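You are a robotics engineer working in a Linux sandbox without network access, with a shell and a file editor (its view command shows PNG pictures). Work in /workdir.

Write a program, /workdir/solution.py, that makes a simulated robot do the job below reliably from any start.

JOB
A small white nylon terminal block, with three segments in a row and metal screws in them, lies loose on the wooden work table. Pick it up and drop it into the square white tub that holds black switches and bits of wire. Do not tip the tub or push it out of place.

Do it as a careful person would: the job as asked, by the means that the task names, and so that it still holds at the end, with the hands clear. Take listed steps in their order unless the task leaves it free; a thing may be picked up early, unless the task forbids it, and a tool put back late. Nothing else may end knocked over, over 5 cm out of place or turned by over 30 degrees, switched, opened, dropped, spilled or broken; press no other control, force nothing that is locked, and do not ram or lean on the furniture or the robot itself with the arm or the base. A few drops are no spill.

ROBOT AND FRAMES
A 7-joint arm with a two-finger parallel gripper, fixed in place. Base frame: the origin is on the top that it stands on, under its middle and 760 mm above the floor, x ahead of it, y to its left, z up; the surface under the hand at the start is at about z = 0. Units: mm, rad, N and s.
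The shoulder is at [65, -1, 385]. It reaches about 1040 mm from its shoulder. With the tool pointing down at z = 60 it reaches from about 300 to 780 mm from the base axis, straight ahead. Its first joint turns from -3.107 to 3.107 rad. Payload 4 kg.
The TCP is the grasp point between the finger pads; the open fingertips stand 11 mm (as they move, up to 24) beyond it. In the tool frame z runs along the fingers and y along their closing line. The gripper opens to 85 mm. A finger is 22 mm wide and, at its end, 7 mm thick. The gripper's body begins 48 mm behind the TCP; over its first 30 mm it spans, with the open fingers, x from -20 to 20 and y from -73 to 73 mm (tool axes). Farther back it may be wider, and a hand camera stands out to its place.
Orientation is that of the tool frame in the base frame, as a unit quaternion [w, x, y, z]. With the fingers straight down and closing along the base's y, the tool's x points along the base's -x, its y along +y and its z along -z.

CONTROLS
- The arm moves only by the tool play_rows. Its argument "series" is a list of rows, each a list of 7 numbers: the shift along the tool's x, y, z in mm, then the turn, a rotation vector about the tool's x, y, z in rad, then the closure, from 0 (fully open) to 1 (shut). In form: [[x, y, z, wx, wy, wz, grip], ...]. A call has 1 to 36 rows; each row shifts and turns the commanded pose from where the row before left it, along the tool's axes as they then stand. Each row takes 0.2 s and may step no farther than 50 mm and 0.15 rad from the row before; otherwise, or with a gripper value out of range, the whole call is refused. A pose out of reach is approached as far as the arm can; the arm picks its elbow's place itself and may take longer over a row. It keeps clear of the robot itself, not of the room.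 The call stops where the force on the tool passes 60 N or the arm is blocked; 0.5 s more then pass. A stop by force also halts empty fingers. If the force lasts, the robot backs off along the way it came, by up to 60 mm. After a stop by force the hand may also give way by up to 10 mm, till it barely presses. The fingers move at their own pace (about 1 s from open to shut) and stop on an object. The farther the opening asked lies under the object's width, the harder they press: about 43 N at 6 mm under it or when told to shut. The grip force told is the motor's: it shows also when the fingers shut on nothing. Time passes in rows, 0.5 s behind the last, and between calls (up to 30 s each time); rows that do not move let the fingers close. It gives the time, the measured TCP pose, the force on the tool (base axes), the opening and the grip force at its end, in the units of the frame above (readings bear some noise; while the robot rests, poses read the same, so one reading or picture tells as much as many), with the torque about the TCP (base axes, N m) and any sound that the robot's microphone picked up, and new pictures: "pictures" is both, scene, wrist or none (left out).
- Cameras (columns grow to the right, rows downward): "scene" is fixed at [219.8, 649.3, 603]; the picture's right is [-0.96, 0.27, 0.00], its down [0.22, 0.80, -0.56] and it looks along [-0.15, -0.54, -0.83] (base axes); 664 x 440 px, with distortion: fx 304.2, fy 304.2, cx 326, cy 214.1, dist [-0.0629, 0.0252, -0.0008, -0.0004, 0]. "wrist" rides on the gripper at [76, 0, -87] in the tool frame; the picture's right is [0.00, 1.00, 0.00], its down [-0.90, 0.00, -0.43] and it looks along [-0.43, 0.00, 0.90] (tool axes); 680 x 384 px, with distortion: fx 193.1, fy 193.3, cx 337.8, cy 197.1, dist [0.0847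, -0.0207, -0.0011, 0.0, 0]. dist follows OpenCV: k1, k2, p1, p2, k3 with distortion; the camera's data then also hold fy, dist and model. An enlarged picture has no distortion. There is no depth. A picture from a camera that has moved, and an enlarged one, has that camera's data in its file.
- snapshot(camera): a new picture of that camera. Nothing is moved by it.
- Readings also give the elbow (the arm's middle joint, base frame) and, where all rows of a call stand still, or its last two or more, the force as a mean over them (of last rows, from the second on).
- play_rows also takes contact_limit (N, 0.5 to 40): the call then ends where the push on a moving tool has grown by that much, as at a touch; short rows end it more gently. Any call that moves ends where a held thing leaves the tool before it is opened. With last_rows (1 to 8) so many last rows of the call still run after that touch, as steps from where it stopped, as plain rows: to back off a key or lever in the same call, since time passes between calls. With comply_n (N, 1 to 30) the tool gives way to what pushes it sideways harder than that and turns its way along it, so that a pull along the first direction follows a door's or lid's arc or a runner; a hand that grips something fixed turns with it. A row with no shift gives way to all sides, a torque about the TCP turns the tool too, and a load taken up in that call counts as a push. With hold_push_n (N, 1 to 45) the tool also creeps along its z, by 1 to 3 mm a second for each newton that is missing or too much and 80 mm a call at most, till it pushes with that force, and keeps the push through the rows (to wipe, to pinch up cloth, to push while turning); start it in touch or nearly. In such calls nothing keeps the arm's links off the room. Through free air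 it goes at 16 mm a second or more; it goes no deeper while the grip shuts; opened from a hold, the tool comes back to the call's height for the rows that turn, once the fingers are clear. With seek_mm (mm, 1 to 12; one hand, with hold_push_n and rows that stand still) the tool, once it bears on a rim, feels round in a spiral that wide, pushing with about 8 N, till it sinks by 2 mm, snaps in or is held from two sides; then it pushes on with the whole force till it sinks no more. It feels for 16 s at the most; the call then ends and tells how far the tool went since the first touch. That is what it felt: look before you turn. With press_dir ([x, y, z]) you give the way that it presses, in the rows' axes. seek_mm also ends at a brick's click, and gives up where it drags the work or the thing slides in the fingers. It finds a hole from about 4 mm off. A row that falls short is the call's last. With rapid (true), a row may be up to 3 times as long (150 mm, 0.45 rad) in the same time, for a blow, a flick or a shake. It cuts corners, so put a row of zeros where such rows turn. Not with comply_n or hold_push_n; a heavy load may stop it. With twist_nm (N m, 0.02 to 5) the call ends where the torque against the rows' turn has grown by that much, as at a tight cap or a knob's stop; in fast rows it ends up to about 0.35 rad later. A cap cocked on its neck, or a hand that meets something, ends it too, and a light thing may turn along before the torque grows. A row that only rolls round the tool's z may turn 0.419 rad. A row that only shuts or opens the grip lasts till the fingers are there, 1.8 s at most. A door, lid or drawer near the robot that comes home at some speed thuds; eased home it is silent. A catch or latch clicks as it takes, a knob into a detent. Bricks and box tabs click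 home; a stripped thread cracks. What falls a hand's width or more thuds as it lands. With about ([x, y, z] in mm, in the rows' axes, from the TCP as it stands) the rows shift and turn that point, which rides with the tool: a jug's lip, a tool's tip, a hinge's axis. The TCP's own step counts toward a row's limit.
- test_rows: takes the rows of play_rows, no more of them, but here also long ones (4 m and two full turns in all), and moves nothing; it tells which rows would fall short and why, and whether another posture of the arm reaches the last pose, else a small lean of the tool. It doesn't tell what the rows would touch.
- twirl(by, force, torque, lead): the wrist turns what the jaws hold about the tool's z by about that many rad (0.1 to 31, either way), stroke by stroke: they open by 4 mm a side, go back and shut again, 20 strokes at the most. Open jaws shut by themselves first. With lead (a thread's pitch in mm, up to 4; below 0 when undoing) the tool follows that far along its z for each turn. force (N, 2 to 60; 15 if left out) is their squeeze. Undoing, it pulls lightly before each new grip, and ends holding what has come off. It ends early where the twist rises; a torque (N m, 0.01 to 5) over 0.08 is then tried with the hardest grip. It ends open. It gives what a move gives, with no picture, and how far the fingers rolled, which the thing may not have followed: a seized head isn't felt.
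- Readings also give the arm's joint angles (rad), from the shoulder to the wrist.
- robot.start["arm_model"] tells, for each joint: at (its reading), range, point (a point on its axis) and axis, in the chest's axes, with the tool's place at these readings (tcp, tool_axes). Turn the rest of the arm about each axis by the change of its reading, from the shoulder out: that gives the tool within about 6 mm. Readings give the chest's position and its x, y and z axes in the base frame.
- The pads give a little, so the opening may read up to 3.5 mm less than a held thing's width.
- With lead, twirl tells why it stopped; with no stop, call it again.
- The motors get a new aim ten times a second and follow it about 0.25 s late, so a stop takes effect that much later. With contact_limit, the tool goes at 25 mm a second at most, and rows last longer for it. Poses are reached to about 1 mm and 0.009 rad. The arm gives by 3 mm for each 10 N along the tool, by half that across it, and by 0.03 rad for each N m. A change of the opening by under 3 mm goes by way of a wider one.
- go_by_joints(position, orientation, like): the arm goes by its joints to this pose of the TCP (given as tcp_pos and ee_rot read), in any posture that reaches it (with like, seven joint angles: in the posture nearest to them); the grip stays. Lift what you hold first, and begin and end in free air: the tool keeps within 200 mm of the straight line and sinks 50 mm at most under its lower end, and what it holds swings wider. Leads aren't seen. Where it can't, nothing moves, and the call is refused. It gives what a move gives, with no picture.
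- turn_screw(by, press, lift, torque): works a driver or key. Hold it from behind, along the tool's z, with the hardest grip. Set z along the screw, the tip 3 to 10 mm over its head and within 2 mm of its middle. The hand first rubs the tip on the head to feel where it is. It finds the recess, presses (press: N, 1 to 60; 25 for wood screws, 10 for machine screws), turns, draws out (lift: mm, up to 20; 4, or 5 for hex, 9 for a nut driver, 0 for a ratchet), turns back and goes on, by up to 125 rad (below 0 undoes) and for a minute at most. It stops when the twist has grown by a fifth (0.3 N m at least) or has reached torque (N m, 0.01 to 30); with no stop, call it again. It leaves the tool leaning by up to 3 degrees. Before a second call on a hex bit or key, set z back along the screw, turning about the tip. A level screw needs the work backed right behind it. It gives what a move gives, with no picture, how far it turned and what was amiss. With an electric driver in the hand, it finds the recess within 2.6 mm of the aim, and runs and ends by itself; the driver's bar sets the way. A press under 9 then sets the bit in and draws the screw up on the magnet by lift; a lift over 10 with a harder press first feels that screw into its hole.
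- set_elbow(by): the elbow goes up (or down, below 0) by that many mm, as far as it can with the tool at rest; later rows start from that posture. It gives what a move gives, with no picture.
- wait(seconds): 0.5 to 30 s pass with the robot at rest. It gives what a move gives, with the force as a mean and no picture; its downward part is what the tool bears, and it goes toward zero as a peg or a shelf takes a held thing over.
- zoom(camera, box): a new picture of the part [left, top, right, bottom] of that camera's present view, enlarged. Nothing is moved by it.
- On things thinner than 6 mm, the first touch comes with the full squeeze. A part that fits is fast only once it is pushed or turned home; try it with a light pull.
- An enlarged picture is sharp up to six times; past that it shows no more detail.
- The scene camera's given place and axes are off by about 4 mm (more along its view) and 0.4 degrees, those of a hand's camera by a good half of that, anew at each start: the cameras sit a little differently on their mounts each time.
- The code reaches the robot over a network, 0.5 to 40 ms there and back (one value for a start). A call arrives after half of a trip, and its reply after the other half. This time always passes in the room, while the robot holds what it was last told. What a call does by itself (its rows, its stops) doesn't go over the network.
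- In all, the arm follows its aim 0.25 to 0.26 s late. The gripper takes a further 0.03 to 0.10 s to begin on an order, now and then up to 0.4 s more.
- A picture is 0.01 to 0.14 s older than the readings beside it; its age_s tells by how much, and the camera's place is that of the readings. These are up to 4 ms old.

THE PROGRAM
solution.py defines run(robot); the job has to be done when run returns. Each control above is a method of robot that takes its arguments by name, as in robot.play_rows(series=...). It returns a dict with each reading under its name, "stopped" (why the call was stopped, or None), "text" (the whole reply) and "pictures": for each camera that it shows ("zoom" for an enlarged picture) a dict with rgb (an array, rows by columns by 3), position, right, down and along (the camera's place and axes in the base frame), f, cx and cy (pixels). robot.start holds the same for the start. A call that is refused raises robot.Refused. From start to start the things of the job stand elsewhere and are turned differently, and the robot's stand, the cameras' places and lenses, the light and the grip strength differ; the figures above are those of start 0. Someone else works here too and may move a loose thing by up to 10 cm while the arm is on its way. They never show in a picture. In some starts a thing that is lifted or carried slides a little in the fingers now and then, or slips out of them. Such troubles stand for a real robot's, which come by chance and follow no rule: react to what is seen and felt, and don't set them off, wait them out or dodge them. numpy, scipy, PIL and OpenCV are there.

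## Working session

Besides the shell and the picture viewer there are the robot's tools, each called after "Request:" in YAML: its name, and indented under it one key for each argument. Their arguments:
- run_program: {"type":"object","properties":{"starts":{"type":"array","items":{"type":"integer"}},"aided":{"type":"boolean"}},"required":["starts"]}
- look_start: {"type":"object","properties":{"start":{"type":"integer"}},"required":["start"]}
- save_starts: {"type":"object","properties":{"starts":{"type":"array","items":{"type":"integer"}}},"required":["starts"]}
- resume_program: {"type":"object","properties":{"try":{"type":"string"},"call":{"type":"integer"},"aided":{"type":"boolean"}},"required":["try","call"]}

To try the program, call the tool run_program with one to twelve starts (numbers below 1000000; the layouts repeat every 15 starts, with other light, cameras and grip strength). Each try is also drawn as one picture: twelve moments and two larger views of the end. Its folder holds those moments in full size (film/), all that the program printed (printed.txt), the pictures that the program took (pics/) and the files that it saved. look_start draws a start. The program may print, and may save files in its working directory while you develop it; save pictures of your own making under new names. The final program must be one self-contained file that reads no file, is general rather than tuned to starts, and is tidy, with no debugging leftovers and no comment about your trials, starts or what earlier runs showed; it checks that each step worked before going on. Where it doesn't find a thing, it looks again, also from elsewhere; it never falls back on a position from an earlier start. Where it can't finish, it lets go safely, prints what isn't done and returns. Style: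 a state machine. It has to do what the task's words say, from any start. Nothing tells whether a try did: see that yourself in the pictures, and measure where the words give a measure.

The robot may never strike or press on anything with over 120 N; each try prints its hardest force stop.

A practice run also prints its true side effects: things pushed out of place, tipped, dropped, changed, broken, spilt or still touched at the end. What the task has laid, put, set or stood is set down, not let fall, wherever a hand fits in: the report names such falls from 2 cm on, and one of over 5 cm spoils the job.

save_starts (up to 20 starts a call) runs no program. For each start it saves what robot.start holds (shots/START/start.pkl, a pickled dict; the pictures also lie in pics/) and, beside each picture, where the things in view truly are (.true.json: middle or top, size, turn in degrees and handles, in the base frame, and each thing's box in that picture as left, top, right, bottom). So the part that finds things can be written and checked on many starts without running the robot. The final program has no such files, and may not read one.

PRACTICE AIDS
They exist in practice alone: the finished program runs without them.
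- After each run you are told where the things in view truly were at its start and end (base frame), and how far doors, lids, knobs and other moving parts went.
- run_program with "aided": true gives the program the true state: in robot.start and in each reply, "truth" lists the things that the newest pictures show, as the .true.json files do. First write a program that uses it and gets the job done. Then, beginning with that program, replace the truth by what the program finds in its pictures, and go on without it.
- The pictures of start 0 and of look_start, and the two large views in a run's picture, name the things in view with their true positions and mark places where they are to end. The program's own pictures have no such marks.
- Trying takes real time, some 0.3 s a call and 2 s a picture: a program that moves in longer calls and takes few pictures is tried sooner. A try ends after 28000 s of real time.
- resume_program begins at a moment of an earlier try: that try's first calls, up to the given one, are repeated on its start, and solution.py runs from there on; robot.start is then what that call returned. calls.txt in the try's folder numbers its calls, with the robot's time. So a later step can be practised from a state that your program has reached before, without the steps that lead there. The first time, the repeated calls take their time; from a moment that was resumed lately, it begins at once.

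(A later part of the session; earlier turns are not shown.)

View /workdir/pics/a.png

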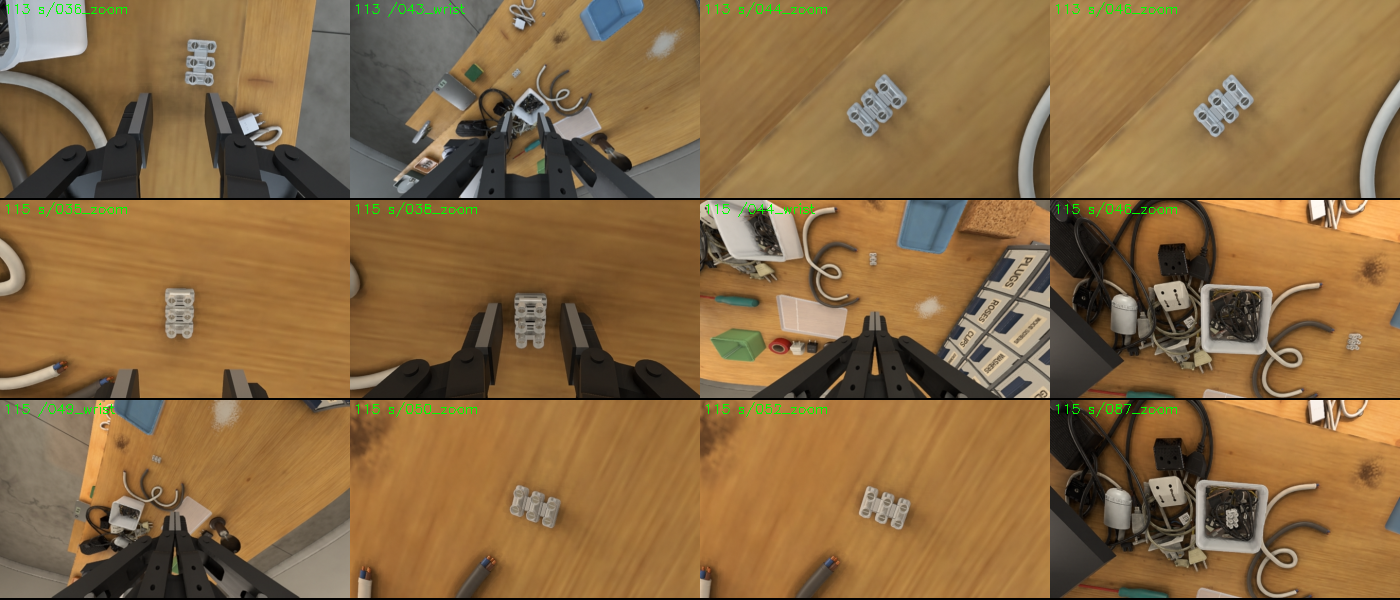

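Request:
run_program:
  starts: [3001,3014,3023,3037,3048,3058,3061,3074,3080,3096]
  aided: false

```text
start 3001: the program ran to its end; ended at 78 s after 40 calls; force stops 0; side effects: none; picture: runs/020_start3001/film.png
truly, at the start (base frame, mm): three-way nylon terminal strip middle [321.0, 581.0, 8.0], turned -67.0 degrees; white parts tub middle [209.0, 357.0, 34.0], turned -128.0 degrees; thin black wire middle [220.0, 361.0, 17.0]; insulating disc middle [193.0, 383.0, 13.0], turned -129.0 degrees; ochre wire middle [188.0, 359.0, 11.0]; lever switch middle [203.0, 382.0, 9.0], turned 65.0 degrees; push switch middle [180.0, 347.0, 10.0], turned -103.0 degrees; rocker switch middle [205.0, 321.0, 9.0], turned -149.0 degrees; white three-way adapter middle [123.0, 298.0, 17.0], turned -117.0 degrees; black three-way adapter middle [97.0, 328.0, 18.0], turned -123.0 degrees; clear lamp flex middle [158.0, 276.0, 15.0]; black flat plug middle [119.0, 352.0, 7.0], turned -145.0 degrees; translucent connector housing middle [172.0, 288.0, 5.0], turned -94.0 degrees; thick white cable middle [312.0, 390.0, 5.0]; cream plug middle [229.0, 265.0, 7.0], turned -106.0 degrees; white flush socket middle [202.0, 235.0, 12.0], turned -107.0 degrees
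truly, at the end (base frame, mm): three-way nylon terminal strip middle [206.0, 352.0, 28.0], turned -55.0 degrees; white parts tub middle [209.0, 357.0, 34.0], turned -128.0 degrees; thin black wire middle [220.0, 361.0, 17.0]; insulating disc middle [192.0, 383.0, 13.0], turned -129.0 degrees; thin tan wire middle [181.0, 380.0, 15.0]; lever switch middle [203.0, 382.0, 9.0], turned 65.0 degrees; thin red-brown wire middle [216.0, 326.0, 12.0]; ochre wire middle [187.0, 359.0, 11.0]; grey spade connector middle [209.0, 399.0, 7.0], turned 59.0 degrees; plug contact middle [230.0, 373.0, 4.0], turned -39.0 degrees; plug contact middle [236.0, 384.0, 4.0], turned -35.0 degrees; plug contact middle [252.0, 356.0, 5.0], turned -126.0 degrees; grey spade connector middle [235.0, 354.0, 4.0], turned -115.0 degrees; push switch middle [180.0, 347.0, 10.0], turned -103.0 degrees; plug contact middle [213.0, 357.0, 4.0], turned -165.0 degrees; grey spade connector middle [227.0, 344.0, 4.0], turned 168.0 degrees
Done: the block lies in the tub.

start 3014: the program ran to its end; ended at 161 s after 95 calls; force stops 0; side effects: none; picture: runs/020_start3014/film.png
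truly, at the start (base frame, mm): three-way nylon terminal strip middle [726.0, 151.0, 8.0], turned -157.0 degrees; white parts tub middle [400.0, 154.0, 34.0], turned -173.0 degrees; black three-way adapter middle [301.0, 213.0, 18.0], turned -168.0 degrees; black flat plug middle [333.0, 214.0, 7.0], turned 170.0 degrees; black extension lead middle [274.0, 227.0, 3.0]; dimmer slider middle [151.0, 250.0, 34.0], slid to 18.4 (shut 0.0, open 40.0); white three-way adapter middle [298.0, 173.0, 17.0], turned -162.0 degrees; push switch middle [373.0, 168.0, 10.0], turned -148.0 degrees; grey cord sleeve middle [260.0, 156.0, 5.0], turned -179.0 degrees; clear lamp flex middle [306.0, 133.0, 15.0]; lever switch middle [414.0, 176.0, 9.0], turned 20.0 degrees; braided sleeving middle [283.0, 142.0, 6.0]; thin black wire middle [411.0, 149.0, 17.0]; foot dimmer middle [131.0, 233.0, 15.0], turned 139.0 degrees; white lamp holder middle [219.0, 129.0, 19.0], turned -6.0 degrees; translucent connector housing middle [326.0, 132.0, 5.0], turned -139.0 degrees
truly, at the end (base frame, mm): three-way nylon terminal strip middle [402.0, 138.0, 24.0], turned -179.0 degrees; white parts tub middle [400.0, 154.0, 34.0], turned -173.0 degrees; thin tan wire middle [397.0, 190.0, 14.0]; thin black wire middle [411.0, 149.0, 17.0]; insulating disc middle [407.0, 185.0, 13.0], turned -175.0 degrees; ochre wire middle [387.0, 171.0, 11.0]; push switch middle [373.0, 168.0, 10.0], turned -148.0 degrees; lever switch middle [414.0, 176.0, 9.0], turned 20.0 degrees; grey spade connector middle [379.0, 183.0, 9.0], turned 119.0 degrees; yellow wire middle [384.0, 173.0, 6.0]; thin red-brown wire middle [384.0, 127.0, 12.0]; yellow wire middle [400.0, 192.0, 5.0]; grey spade connector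 middle [430.0, 184.0, 7.0], turned 14.0 degrees; grey spade connector middle [398.0, 186.0, 4.0], turned -173.0 degrees; plug contact middle [392.0, 167.0, 4.0], turned -120.0 degrees; white three-way adapter middle [298.0, 173.0, 17.0], turned -162.0 degrees
truly, parts that move: dimmer slider slides from 0 (shut) to 40 (open) mm: 18.4 at the start, 18.4 to 18.4 on the way, 18.4 at the end; terminals drawer slides from 0 (shut) to 125 (open) mm: 0 at the start, 0 to 0 on the way, 0 at the end; fuses drawer slides from 0 (shut) to 125 (open) mm: -0 at the start, -0 to -0 on the way, -0 at the end; contacts drawer slides from 0 (shut) to 125 (open) mm: 0 at the start, 0 to 0 on the way, 0 at the end; wire nuts drawer slides from 0 (shut) to 125 (open) mm: 0 at the start, 0 to 0 on the way, 0 at the end; tape drawer slides from 0 (shut) to 125 (open) mm: 0 at the start, 0 to 0 on the way, 0 at the end; wood screws drawer slides from 0 (shut) to 125 (open) mm: 0 at the start, 0 to 0 on the way, 0 at the end; glands drawer slides from 0 (shut) to 125 (open) mm: 0 at the start, 0 to 0 on the way, 0 at the end
Done: the block lies in the tub.

start 3023: the program ran to its end; ended at 126 s after 70 calls; force stops 0; side effects: none; picture: runs/020_start3023/film.png
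truly, at the start (base frame, mm): three-way nylon terminal strip middle [180.0, 479.0, 8.0], turned 50.0 degrees; white parts tub middle [209.0, 357.0, 34.0], turned -128.0 degrees; blackened bulb middle [543.0, 185.0, 88.0], turned -135.0 degrees; frosted box lid middle [409.0, 239.0, 6.0], turned -140.0 degrees; stripped white cable end middle [409.0, 386.0, 3.0], turned 177.0 degrees; stripped grey cable end middle [435.0, 403.0, 4.0], turned 177.0 degrees; brown batten lamp holder middle [543.0, 185.0, 33.0], turned -135.0 degrees; thick grey cable middle [345.0, 374.0, 7.0]; black charger middle [485.0, 143.0, 8.0], turned 40.0 degrees; thick white cable middle [312.0, 390.0, 5.0]; plug-in night light middle [456.0, 103.0, 12.0], turned 48.0 degrees; screw connector middle [241.0, 338.0, 5.0], turned -124.0 degrees; stripped grey cable end middle [330.0, 482.0, 4.0], turned 119.0 degrees; cream plug middle [229.0, 265.0, 7.0], turned -106.0 degrees; thin black wire middle [220.0, 361.0, 17.0]; cream plug cover middle [232.0, 231.0, 9.0], turned -133.0 degrees
truly, at the end (base frame, mm): three-way nylon terminal strip middle [222.0, 355.0, 24.0], turned 22.0 degrees; white parts tub middle [209.0, 357.0, 34.0], turned -128.0 degrees; thin black wire middle [220.0, 361.0, 17.0]; white three-way adapter middle [123.0, 298.0, 17.0], turned -117.0 degrees; thin red-brown wire middle [216.0, 326.0, 12.0]; thin tan wire middle [181.0, 380.0, 15.0]; ochre wire middle [188.0, 359.0, 11.0]; push switch middle [180.0, 347.0, 10.0], turned -103.0 degrees; insulating disc middle [193.0, 383.0, 13.0], turned -129.0 degrees; rocker switch middle [205.0, 321.0, 9.0], turned -149.0 degrees; clear lamp flex middle [158.0, 276.0, 15.0]; grey spade connector middle [174.0,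 363.0, 9.0], turned 153.0 degrees; black three-way adapter middle [97.0, 328.0, 18.0], turned -123.0 degrees; yellow wire middle [184.0, 359.0, 7.0]; lever switch middle [203.0, 382.0, 9.0], turned 65.0 degrees; neon indicator lamp middle [220.0, 325.0, 6.0], turned 92.0 degrees
Done: the block lies in the tub.

start 3037: the program ran to its end; ended at 119 s after 68 calls; force stops 0; side effects: none; picture: runs/020_start3037/film.png
truly, at the start (base frame, mm): three-way nylon terminal strip middle [630.0, 168.0, 8.0], turned 99.0 degrees; white parts tub middle [400.0, 154.0, 34.0], turned -173.0 degrees; dimmer slider middle [151.0, 250.0, 34.0], slid to 18.4 (shut 0.0, open 40.0); black three-way adapter middle [301.0, 213.0, 18.0], turned -168.0 degrees; black extension lead middle [274.0, 227.0, 3.0]; foot dimmer middle [131.0, 233.0, 15.0], turned 139.0 degrees; black flat plug middle [333.0, 214.0, 7.0], turned 170.0 degrees; white three-way adapter middle [298.0, 173.0, 17.0], turned -162.0 degrees; grey cord sleeve middle [260.0, 156.0, 5.0], turned -179.0 degrees; white lamp holder middle [219.0, 129.0, 19.0], turned -6.0 degrees; braided sleeving middle [283.0, 142.0, 6.0]; clear lamp flex middle [306.0, 133.0, 15.0]; thin wired white flex middle [157.0, 152.0, 3.0]; black trailing socket middle [153.0, 143.0, 8.0], turned -18.0 degrees; short dimmer cord middle [163.0, 132.0, 8.0]; translucent connector housing middle [326.0, 132.0, 5.0], turned -139.0 degrees
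truly, at the end (base frame, mm): three-way nylon terminal strip middle [398.0, 147.0, 26.0], turned 97.0 degrees; white parts tub middle [400.0, 154.0, 34.0], turned -173.0 degrees; thin tan wire middle [397.0, 190.0, 15.0]; thin black wire middle [411.0, 149.0, 17.0]; insulating disc middle [407.0, 185.0, 13.0], turned -175.0 degrees; ochre wire middle [387.0, 171.0, 11.0]; push switch middle [373.0, 168.0, 10.0], turned -148.0 degrees; grey spade connector middle [379.0, 183.0, 9.0], turned 67.0 degrees; lever switch middle [414.0, 176.0, 9.0], turned 20.0 degrees; yellow wire middle [384.0, 173.0, 7.0]; thin red-brown wire middle [384.0, 127.0, 12.0]; yellow wire middle [400.0, 192.0, 5.0]; grey spade connector middle [430.0, 184.0, 7.0], turned 14.0 degrees; white three-way adapter middle [298.0, 173.0, 17.0], turned -162.0 degrees; plug contact middle [392.0, 167.0, 4.0], turned -120.0 degrees; black three-way adapter middle [301.0, 213.0, 18.0], turned -168.0 degrees
truly, parts that move: dimmer slider slides from 0 (shut) to 40 (open) mm: 18.4 at the start, 18.4 to 18.4 on the way, 18.4 at the end
Done: the block lies in the tub.

start 3048: the program ran to its end; ended at 77 s after 42 calls; force stops 0; side effects: none; picture: runs/020_start3048/film.png
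truly, at the start (base frame, mm): three-way nylon terminal strip middle [276.0, 607.0, 8.0], turned -67.0 degrees; white parts tub middle [174.0, 392.0, 34.0], turned -128.0 degrees; blackened bulb middle [508.0, 221.0, 88.0], turned -135.0 degrees; frosted box lid middle [373.0, 275.0, 6.0], turned -140.0 degrees; brown batten lamp holder middle [508.0, 221.0, 33.0], turned -135.0 degrees; stripped white cable end middle [373.0, 421.0, 3.0], turned 177.0 degrees; stripped grey cable end middle [400.0, 439.0, 4.0], turned 177.0 degrees; thick grey cable middle [310.0, 409.0, 7.0]; black charger middle [450.0, 178.0, 8.0], turned 40.0 degrees; plug-in night light middle [421.0, 139.0, 12.0], turned 48.0 degrees; thick white cable middle [277.0, 426.0, 5.0]; red insulating tape middle [382.0, 92.0, 10.0], turned -135.0 degrees; screw connector middle [205.0, 373.0, 5.0], turned -124.0 degrees; cream plug middle [193.0, 300.0, 7.0], turned -106.0 degrees; stripped grey cable end middle [294.0, 518.0, 4.0], turned 119.0 degrees; cream plug cover middle [197.0, 267.0, 9.0], turned -133.0 degrees
truly, at the end (base frame, mm): three-way nylon terminal strip middle [176.0, 391.0, 28.0], turned -77.0 degrees; white parts tub middle [174.0, 392.0, 34.0], turned -128.0 degrees; thin black wire middle [185.0, 396.0, 17.0]; insulating disc middle [157.0, 419.0, 13.0], turned -129.0 degrees; thin red-brown wire middle [181.0, 361.0, 12.0]; thin tan wire middle [146.0, 415.0, 15.0]; lever switch middle [168.0, 417.0, 9.0], turned 65.0 degrees; ochre wire middle [152.0, 395.0, 11.0]; plug contact middle [217.0, 391.0, 5.0], turned -126.0 degrees; grey spade connector middle [200.0, 389.0, 4.0], turned -115.0 degrees; plug contact middle [195.0, 408.0, 4.0], turned -39.0 degrees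; grey spade connector middle [174.0, 434.0, 7.0], turned 59.0 degrees; plug contact middle [200.0, 419.0, 4.0], turned -35.0 degrees; grey spade connector middle [191.0, 379.0, 4.0], turned 168.0 degrees; rocker switch middle [170.0, 356.0, 9.0], turned -149.0 degrees; push switch middle [145.0, 382.0, 10.0], turned -103.0 degrees
Done: the block lies in the tub.

start 3058: the program ran to its end; ended at 119 s after 68 calls; force stops 0; side effects: none; picture: runs/020_start3058/film.png
truly, at the start (base frame, mm): three-way nylon terminal strip middle [216.0, 605.0, 8.0], turned 8.0 degrees; white parts tub middle [174.0, 392.0, 34.0], turned -128.0 degrees; dimmer slider middle [-70.0, 283.0, 34.0], slid to 18.4 (shut 0.0, open 40.0); black three-way adapter middle [62.0, 363.0, 18.0], turned -123.0 degrees; foot dimmer middle [-72.0, 258.0, 15.0], turned -176.0 degrees; black extension lead middle [33.0, 354.0, 3.0]; black flat plug middle [84.0, 387.0, 7.0], turned -145.0 degrees; white three-way adapter middle [88.0, 333.0, 17.0], turned -117.0 degrees; grey cord sleeve middle [73.0, 294.0, 5.0], turned -134.0 degrees; white lamp holder middle [63.0, 246.0, 19.0], turned 39.0 degrees; thin wired white flex middle [4.0, 219.0, 3.0]; thin tan wire middle [146.0, 415.0, 15.0]; medium black terminal block middle [90.0, 292.0, 7.0], turned -133.0 degrees; braided sleeving middle [100.0, 301.0, 6.0]; black trailing socket middle [7.0, 209.0, 8.0], turned 27.0 degrees; push switch middle [145.0, 382.0, 10.0], turned -103.0 degrees
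truly, at the end (base frame, mm): three-way nylon terminal strip middle [178.0, 390.0, 26.0], turned 3.0 degrees; white parts tub middle [174.0, 392.0, 34.0], turned -128.0 degrees; thin black wire middle [185.0, 396.0, 17.0]; thin red-brown wire middle [181.0, 361.0, 12.0]; insulating disc middle [157.0, 419.0, 13.0], turned -129.0 degrees; thin tan wire middle [146.0, 415.0, 15.0]; lever switch middle [168.0, 417.0, 9.0], turned 65.0 degrees; ochre wire middle [152.0, 395.0, 11.0]; plug contact middle [217.0, 391.0, 5.0], turned -126.0 degrees; grey spade connector middle [200.0, 389.0, 4.0], turned -115.0 degrees; rocker switch middle [170.0, 356.0, 9.0], turned -149.0 degrees; grey spade connector middle [191.0, 379.0, 4.0], turned 168.0 degrees; screw connector middle [205.0, 373.0, 5.0], turned -124.0 degrees; plug contact middle [195.0, 408.0, 4.0], turned -39.0 degrees; plug contact middle [200.0, 419.0, 4.0], turned -35.0 degrees; push switch middle [145.0, 382.0, 10.0], turned -103.0 degrees
truly, parts that move: dimmer slider slides from 0 (shut) to 40 (open) mm: 18.4 at the start, 18.4 to 18.4 on the way, 18.4 at the end
Done: the block lies in the tub.

start 3061: the program ran to its end; ended at 78 s after 42 calls; force stops 0; side effects: none; picture: runs/020_start3061/film.png
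truly, at the start (base frame, mm): three-way nylon terminal strip middle [321.0, 581.0, 8.0], turned -67.0 degrees; white parts tub middle [209.0, 357.0, 34.0], turned -128.0 degrees; blackened bulb middle [543.0, 185.0, 88.0], turned -135.0 degrees; frosted box lid middle [409.0, 239.0, 6.0], turned -140.0 degrees; thick grey cable middle [345.0, 374.0, 7.0]; brown batten lamp holder middle [543.0, 185.0, 33.0], turned -135.0 degrees; thick white cable middle [312.0, 390.0, 5.0]; black charger middle [485.0, 143.0, 8.0], turned 40.0 degrees; cream plug middle [229.0, 265.0, 7.0], turned -106.0 degrees; cream plug cover middle [232.0, 231.0, 9.0], turned -133.0 degrees; plug-in night light middle [456.0, 103.0, 12.0], turned 48.0 degrees; thin black wire middle [220.0, 361.0, 17.0]; grey spade connector middle [235.0, 354.0, 4.0], turned -115.0 degrees; black cord grip middle [211.0, 260.0, 4.0], turned -107.0 degrees; white flush socket middle [202.0, 235.0, 12.0], turned -107.0 degrees; rocker switch middle [205.0, 321.0, 9.0], turned -149.0 degrees
truly, at the end (base frame, mm): three-way nylon terminal strip middle [214.0, 356.0, 27.0], turned -63.0 degrees; white parts tub middle [209.0, 357.0, 34.0], turned -128.0 degrees; thin black wire middle [220.0, 361.0, 17.0]; insulating disc middle [192.0, 383.0, 13.0], turned -129.0 degrees; thin tan wire middle [181.0, 380.0, 15.0]; thin red-brown wire middle [216.0, 326.0, 12.0]; lever switch middle [203.0, 382.0, 9.0], turned 65.0 degrees; ochre wire middle [187.0, 359.0, 11.0]; grey spade connector middle [209.0, 399.0, 7.0], turned 59.0 degrees; plug contact middle [230.0, 373.0, 4.0], turned -39.0 degrees; plug contact middle [252.0, 356.0, 5.0], turned -126.0 degrees; plug contact middle [236.0, 384.0, 4.0],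 turned -35.0 degrees; grey spade connector middle [235.0, 354.0, 4.0], turned -115.0 degrees; push switch middle [180.0, 347.0, 10.0], turned -103.0 degrees; grey spade connector middle [227.0, 344.0, 4.0], turned 168.0 degrees; rocker switch middle [205.0, 321.0, 9.0], turned -149.0 degrees
truly, parts that move: terminals drawer slides from 0 (shut) to 125 (open) mm: 0 at the start, 0 to 0 on the way, 0 at the end; fuses drawer slides from 0 (shut) to 125 (open) mm: -0 at the start, -0 to -0 on the way, -0 at the end; tape drawer slides from 0 (shut) to 125 (open) mm: 0 at the start, 0 to 0 on the way, 0 at the end
Done: the block lies in the tub.

start 3074: the program ran to its end; ended at 76 s after 40 calls; force stops 0; side effects: none; picture: runs/020_start3074/film.png
truly, at the start (base frame, mm): three-way nylon terminal strip middle [726.0, 151.0, 8.0], turned -157.0 degrees; white parts tub middle [400.0, 154.0, 34.0], turned -173.0 degrees; black three-way adapter middle [301.0, 213.0, 18.0], turned -168.0 degrees; black flat plug middle [333.0, 214.0, 7.0], turned 170.0 degrees; white three-way adapter middle [298.0, 173.0, 17.0], turned -162.0 degrees; black extension lead middle [274.0, 227.0, 3.0]; push switch middle [373.0, 168.0, 10.0], turned -148.0 degrees; thin black wire middle [411.0, 149.0, 17.0]; lever switch middle [414.0, 176.0, 9.0], turned 20.0 degrees; dimmer slider middle [151.0, 250.0, 34.0], slid to 18.4 (shut 0.0, open 40.0); clear lamp flex middle [306.0, 133.0, 15.0]; rocker switch middle [372.0, 131.0, 9.0], turned 166.0 degrees; grey cord sleeve middle [260.0, 156.0, 5.0], turned -179.0 degrees; braided sleeving middle [283.0, 142.0, 6.0]; translucent connector housing middle [326.0, 132.0, 5.0], turned -139.0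 degrees; small black terminal block middle [347.0, 133.0, 3.0], turned 83.0 degrees
truly, at the end (base frame, mm): three-way nylon terminal strip middle [405.0, 146.0, 24.0], turned 157.0 degrees; white parts tub middle [400.0, 154.0, 34.0], turned -173.0 degrees; thin tan wire middle [397.0, 190.0, 15.0]; thin black wire middle [411.0, 149.0, 17.0]; insulating disc middle [407.0, 185.0, 13.0], turned -175.0 degrees; ochre wire middle [386.0, 171.0, 11.0]; push switch middle [373.0, 168.0, 10.0], turned -148.0 degrees; grey spade connector middle [379.0, 183.0, 9.0], turned 146.0 degrees; lever switch middle [414.0, 176.0, 9.0], turned 20.0 degrees; thin red-brown wire middle [384.0, 127.0, 12.0]; yellow wire middle [384.0, 173.0, 7.0]; white three-way adapter middle [298.0, 173.0, 17.0], turned -162.0 degrees; yellow wire middle [400.0, 192.0, 5.0]; grey spade connector middle [430.0, 184.0, 7.0], turned 14.0 degrees; black three-way adapter middle [301.0, 213.0, 18.0], turned -168.0 degrees; rocker switch middle [372.0, 131.0, 9.0], turned 166.0 degrees
truly, parts that move: dimmer slider slides from 0 (shut) to 40 (open) mm: 18.4 at the start, 18.4 to 18.4 on the way, 18.4 at the end; terminals drawer slides from 0 (shut) to 125 (open) mm: 0 at the start, 0 to 0 on the way, 0 at the end; fuses drawer slides from 0 (shut) to 125 (open) mm: -0 at the start, -0 to -0 on the way, -0 at the end; contacts drawer slides from 0 (shut) to 125 (open) mm: 0 at the start, 0 to 0 on the way, 0 at the end; wire nuts drawer slides from 0 (shut) to 125 (open) mm: 0 at the start, 0 to 0 on the way, 0 at the end; tape drawer slides from 0 (shut) to 125 (open) mm: 0 at the start, 0 to 0 on the way, 0 at the end; wood screws drawer slides from 0 (shut) to 125 (open) mm: 0 at the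 start, 0 to 0 on the way, 0 at the end; glands drawer slides from 0 (shut) to 125 (open) mm: 0 at the start, 0 to 0 on the way, 0 at the end
Done: the block lies in the tub.

start 3080: the program ran to its end; ended at 70 s after 40 calls; force stops 0; side effects: none; picture: runs/020_start3080/film.png
truly, at the start (base frame, mm): three-way nylon terminal strip middle [257.0, 562.0, 8.0], turned -27.0 degrees; white parts tub middle [174.0, 392.0, 34.0], turned -128.0 degrees; thick grey cable middle [310.0, 409.0, 7.0]; thick white cable middle [277.0, 426.0, 5.0]; thin black wire middle [185.0, 396.0, 17.0]; screw connector middle [205.0, 373.0, 5.0], turned -124.0 degrees; grey spade connector middle [200.0, 389.0, 4.0], turned -115.0 degrees; thin red-brown wire middle [181.0, 361.0, 12.0]; plug contact middle [195.0, 408.0, 4.0], turned -39.0 degrees; neon indicator lamp middle [184.0, 360.0, 6.0], turned 92.0 degrees; lever switch middle [168.0, 417.0, 9.0], turned 65.0 degrees; plug contact middle [178.0, 392.0, 4.0], turned -165.0 degrees; rocker switch middle [170.0, 356.0, 9.0], turned -149.0 degrees; cream plug middle [193.0, 300.0, 7.0], turned -106.0 degrees; insulating disc middle [157.0, 419.0, 13.0], turned -129.0 degrees; grey spade connector middle [174.0, 434.0, 7.0], turned 59.0 degrees
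truly, at the end (base frame, mm): three-way nylon terminal strip middle [181.0, 393.0, 26.0], turned -23.0 degrees; white parts tub middle [174.0, 392.0, 34.0], turned -128.0 degrees; thin tan wire middle [146.0, 415.0, 15.0]; thin black wire middle [185.0, 396.0, 17.0]; insulating disc middle [157.0, 419.0, 13.0], turned -130.0 degrees; ochre wire middle [152.0, 395.0, 11.0]; push switch middle [145.0, 382.0, 10.0], turned -103.0 degrees; grey spade connector middle [138.0, 398.0, 9.0], turned 163.0 degrees; lever switch middle [168.0, 417.0, 9.0], turned 65.0 degrees; white three-way adapter middle [88.0, 333.0, 17.0], turned -117.0 degrees; yellow wire middle [149.0, 394.0, 7.0]; black three-way adapter middle [62.0, 363.0, 18.0], turned -123.0 degrees; thin red-brown wire middle [181.0, 361.0, 12.0]; yellow wire middle [147.0, 419.0, 5.0]; grey spade connector middle [174.0, 434.0, 7.0], turned 59.0 degrees; rocker switch middle [170.0, 356.0, 9.0], turned -149.0 degrees
Done: the block lies in the tub.

start 3096: the program ran to its end; ended at 113 s after 66 calls; force stops 0; side effects: none; picture: runs/020_start3096/film.png
truly, at the start (base frame, mm): three-way nylon terminal strip middle [397.0, 533.0, 8.0], turned -176.0 degrees; white parts tub middle [174.0, 392.0, 34.0], turned -128.0 degrees; thin black wire middle [185.0, 396.0, 17.0]; white three-way adapter middle [88.0, 333.0, 17.0], turned -117.0 degrees; insulating disc middle [157.0, 419.0, 13.0], turned -129.0 degrees; black three-way adapter middle [62.0, 363.0, 18.0], turned -123.0 degrees; push switch middle [145.0, 382.0, 10.0], turned -103.0 degrees; lever switch middle [168.0, 417.0, 9.0], turned 65.0 degrees; rocker switch middle [170.0, 356.0, 9.0], turned -149.0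 degrees; clear lamp flex middle [122.0, 311.0, 15.0]; black flat plug middle [84.0, 387.0, 7.0], turned -145.0 degrees; neon indicator lamp middle [184.0, 360.0, 6.0], turned 92.0 degrees; plug contact middle [195.0, 408.0, 4.0], turned -39.0 degrees; grey spade connector middle [200.0, 389.0, 4.0], turned -115.0 degrees; small black terminal block middle [151.0, 339.0, 3.0], turned 128.0 degrees; screw connector middle [205.0, 373.0, 5.0], turned -124.0 degrees
truly, at the end (base frame, mm): three-way nylon terminal strip middle [180.0, 390.0, 25.0], turned 177.0 degrees; white parts tub middle [174.0, 392.0, 34.0], turned -128.0 degrees; thin black wire middle [185.0, 396.0, 17.0]; thin tan wire middle [146.0, 415.0, 15.0]; insulating disc middle [157.0, 419.0, 13.0], turned -129.0 degrees; ochre wire middle [152.0, 395.0, 11.0]; white three-way adapter middle [88.0, 333.0, 17.0], turned -117.0 degrees; push switch middle [145.0, 382.0, 10.0], turned -103.0 degrees; thin red-brown wire middle [181.0, 361.0, 12.0]; grey spade connector middle [138.0, 398.0, 9.0], turned 167.0 degrees; black three-way adapter middle [62.0, 363.0, 18.0], turned -123.0 degrees; yellow wire middle [149.0, 394.0, 7.0]; lever switch middle [168.0, 417.0, 9.0], turned 65.0 degrees; rocker switch middle [170.0, 356.0, 9.0], turned -149.0 degrees; yellow wire middle [147.0, 419.0, 5.0]; grey spade connector middle [124.0, 380.0, 4.0], turned -38.0 degrees
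Done: the block lies in the tub.
```

```bash
cd /workdir && md5sum solution.py && ls runs | tail -30 && for n in 3014 3023 3037 3058 3096; do echo "== $n"; d=$(ls -d runs/*_start$n | tail -1); cat $d/printed.txt; ls $d $d/pics | head -80 | tr '\n' ' '; echo; done; cat mont.py
```

```text
a27ae200576228d082e9e65c01f1b3c9  solution.py
017_start35
017_start39
017_start40
017_start44
017_start46
018_start105
018_start106
018_start107
018_start108
018_start109
018_start110
018_start111
018_start112
019_start113
019_start114
019_start115
019_start116
019_start117
019_start118
019_start119
020_start3001
020_start3014
020_start3023
020_start3037
020_start3048
020_start3058
020_start3061
020_start3074
020_start3080
020_start3096
== 3014
Done: the block lies in the tub.
runs/020_start3014: calls.txt film film.png pics printed.txt solution.py  runs/020_start3014/pics: 000_scene.json 000_scene.png 000_wrist.json 000_wrist.png 001_wrist.json 001_wrist.png 004_zoom.json 004_zoom.png 007_wrist.json 007_wrist.png 008_zoom.json 008_zoom.png 009_zoom.json 009_zoom.png 012_zoom.json 012_zoom.png 015_zoom.json 015_zoom.png 017_zoom.json 017_zoom.png 018_zoom.json 018_zoom.png 021_zoom.json 021_zoom.png 023_zoom.json 023_zoom.png 025_zoom.json 025_zoom.png 028_zoom.json 028_zoom.png 035_zoom.json 035_zoom.png 037_zoom.json 037_zoom.png 047_wrist.json 047_wrist.png 048_zoom.json 048_zoom.png 050_zoom.json 050_zoom.png 051_zoom.json 051_zoom.png 054_zoom.json 054_zoom.png 056_zoom.json 056_zoom.png 059_zoom.json 059_zoom.png 061_zoom.json 061_zoom.png 068_zoom.json 068_zoom.png 070_zoom.json 070_zoom.png 082_wrist.json 082_wrist.png 083_zoom.json 083_zoom.png 085_zoom.json 085_zoom.png 086_zoom.json 086_zoom.png 089_zoom.json 089_zoom.png 091_zoom.json 091_zoom.png 093_zoom.json 093_zoom.png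 095_zoom.json 095_zoom.png 102_zoom.json 
== 3023
Done: the block lies in the tub.
runs/020_start3023: calls.txt film film.png pics printed.txt solution.py  runs/020_start3023/pics: 000_scene.json 000_scene.png 000_wrist.json 000_wrist.png 001_wrist.json 001_wrist.png 004_wrist.json 004_wrist.png 007_zoom.json 007_zoom.png 009_wrist.json 009_wrist.png 010_zoom.json 010_zoom.png 013_zoom.json 013_zoom.png 016_zoom.json 016_zoom.png 018_zoom.json 018_zoom.png 019_zoom.json 019_zoom.png 022_zoom.json 022_zoom.png 024_zoom.json 024_zoom.png 026_zoom.json 026_zoom.png 029_zoom.json 029_zoom.png 036_zoom.json 036_zoom.png 039_zoom.json 039_zoom.png 046_wrist.json 046_wrist.png 047_zoom.json 047_zoom.png 049_zoom.json 049_zoom.png 052_zoom.json 052_zoom.png 054_zoom.json 054_zoom.png 055_zoom.json 055_zoom.png 058_zoom.json 058_zoom.png 060_zoom.json 060_zoom.png 062_zoom.json 062_zoom.png 065_zoom.json 065_zoom.png 072_zoom.json 072_zoom.png 074_zoom.json 074_zoom.png 081_wrist.json 081_wrist.png 083_wrist.json 083_wrist.png 089_zoom.json 089_zoom.png 
== 3037
Done: the block lies in the tub.
runs/020_start3037: calls.txt film film.png pics printed.txt solution.py  runs/020_start3037/pics: 000_scene.json 000_scene.png 000_wrist.json 000_wrist.png 001_wrist.json 001_wrist.png 004_zoom.json 004_zoom.png 007_wrist.json 007_wrist.png 008_zoom.json 008_zoom.png 010_zoom.json 010_zoom.png 013_zoom.json 013_zoom.png 015_zoom.json 015_zoom.png 016_zoom.json 016_zoom.png 019_zoom.json 019_zoom.png 021_zoom.json 021_zoom.png 023_zoom.json 023_zoom.png 026_zoom.json 026_zoom.png 033_zoom.json 033_zoom.png 035_zoom.json 035_zoom.png 042_wrist.json 042_wrist.png 043_zoom.json 043_zoom.png 046_zoom.json 046_zoom.png 049_zoom.json 049_zoom.png 051_zoom.json 051_zoom.png 052_zoom.json 052_zoom.png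 055_zoom.json 055_zoom.png 057_zoom.json 057_zoom.png 059_zoom.json 059_zoom.png 062_zoom.json 062_zoom.png 069_zoom.json 069_zoom.png 071_zoom.json 071_zoom.png 078_wrist.json 078_wrist.png 080_wrist.json 080_wrist.png 086_zoom.json 086_zoom.png 
== 3058
Done: the block lies in the tub.
runs/020_start3058: calls.txt film film.png pics printed.txt solution.py  runs/020_start3058/pics: 000_scene.json 000_scene.png 000_wrist.json 000_wrist.png 001_wrist.json 001_wrist.png 004_zoom.json 004_zoom.png 006_wrist.json 006_wrist.png 007_zoom.json 007_zoom.png 010_zoom.json 010_zoom.png 013_zoom.json 013_zoom.png 015_zoom.json 015_zoom.png 016_zoom.json 016_zoom.png 019_zoom.json 019_zoom.png 021_zoom.json 021_zoom.png 023_zoom.json 023_zoom.png 026_zoom.json 026_zoom.png 033_zoom.json 033_zoom.png 035_zoom.json 035_zoom.png 042_wrist.json 042_wrist.png 043_zoom.json 043_zoom.png 046_zoom.json 046_zoom.png 049_zoom.json 049_zoom.png 051_zoom.json 051_zoom.png 052_zoom.json 052_zoom.png 055_zoom.json 055_zoom.png 057_zoom.json 057_zoom.png 059_zoom.json 059_zoom.png 062_zoom.json 062_zoom.png 069_zoom.json 069_zoom.png 071_zoom.json 071_zoom.png 078_wrist.json 078_wrist.png 080_wrist.json 080_wrist.png 086_zoom.json 086_zoom.png 
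== 3096
Done: the block lies in the tub.
runs/020_start3096: calls.txt film film.png pics printed.txt solution.py  runs/020_start3096/pics: 000_scene.json 000_scene.png 000_wrist.json 000_wrist.png 001_wrist.json 001_wrist.png 003_zoom.json 003_zoom.png 006_wrist.json 006_wrist.png 007_zoom.json 007_zoom.png 009_zoom.json 009_zoom.png 012_zoom.json 012_zoom.png 014_zoom.json 014_zoom.png 015_zoom.json 015_zoom.png 018_zoom.json 018_zoom.png 020_zoom.json 020_zoom.png 022_zoom.json 022_zoom.png 025_zoom.json 025_zoom.png 032_zoom.json 032_zoom.png 034_zoom.json 034_zoom.png 043_wrist.json 043_wrist.png 044_zoom.json 044_zoom.png 047_zoom.json 047_zoom.png 048_zoom.json 048_zoom.png 051_zoom.json 051_zoom.png 053_zoom.json 053_zoom.png 055_zoom.json 055_zoom.png 058_zoom.json 058_zoom.png 065_zoom.json 065_zoom.png 067_zoom.json 067_zoom.png 074_wrist.json 074_wrist.png 076_wrist.json 076_wrist.png 083_zoom.json 083_zoom.png 
import pickle,cv2,numpy as np,sys
def montage(items,out,cols=3,w=480,h=272):
    ims=[]
    for name,rgb in items:
        s=min(w/rgb.shape[1],h/rgb.shape[0]); a=cv2.resize(np.ascontiguousarray(rgb[:,:,::-1]),None,fx=s,fy=s,interpolation=cv2.INTER_AREA)[:h,:w]
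        im=np.zeros((h,w,3),np.uint8); im[:a.shape[0],:a.shape[1]]=a
        cv2.putText(im,name,(3,13),0,.45,(0,255,0),1); ims.append(im)
    while len(ims)%cols: ims.append(ims[0]*0)
    cv2.imwrite(out,np.vstack([np.hstack(ims[k:k+cols]) for k in range(0,len(ims),cols)]))
```

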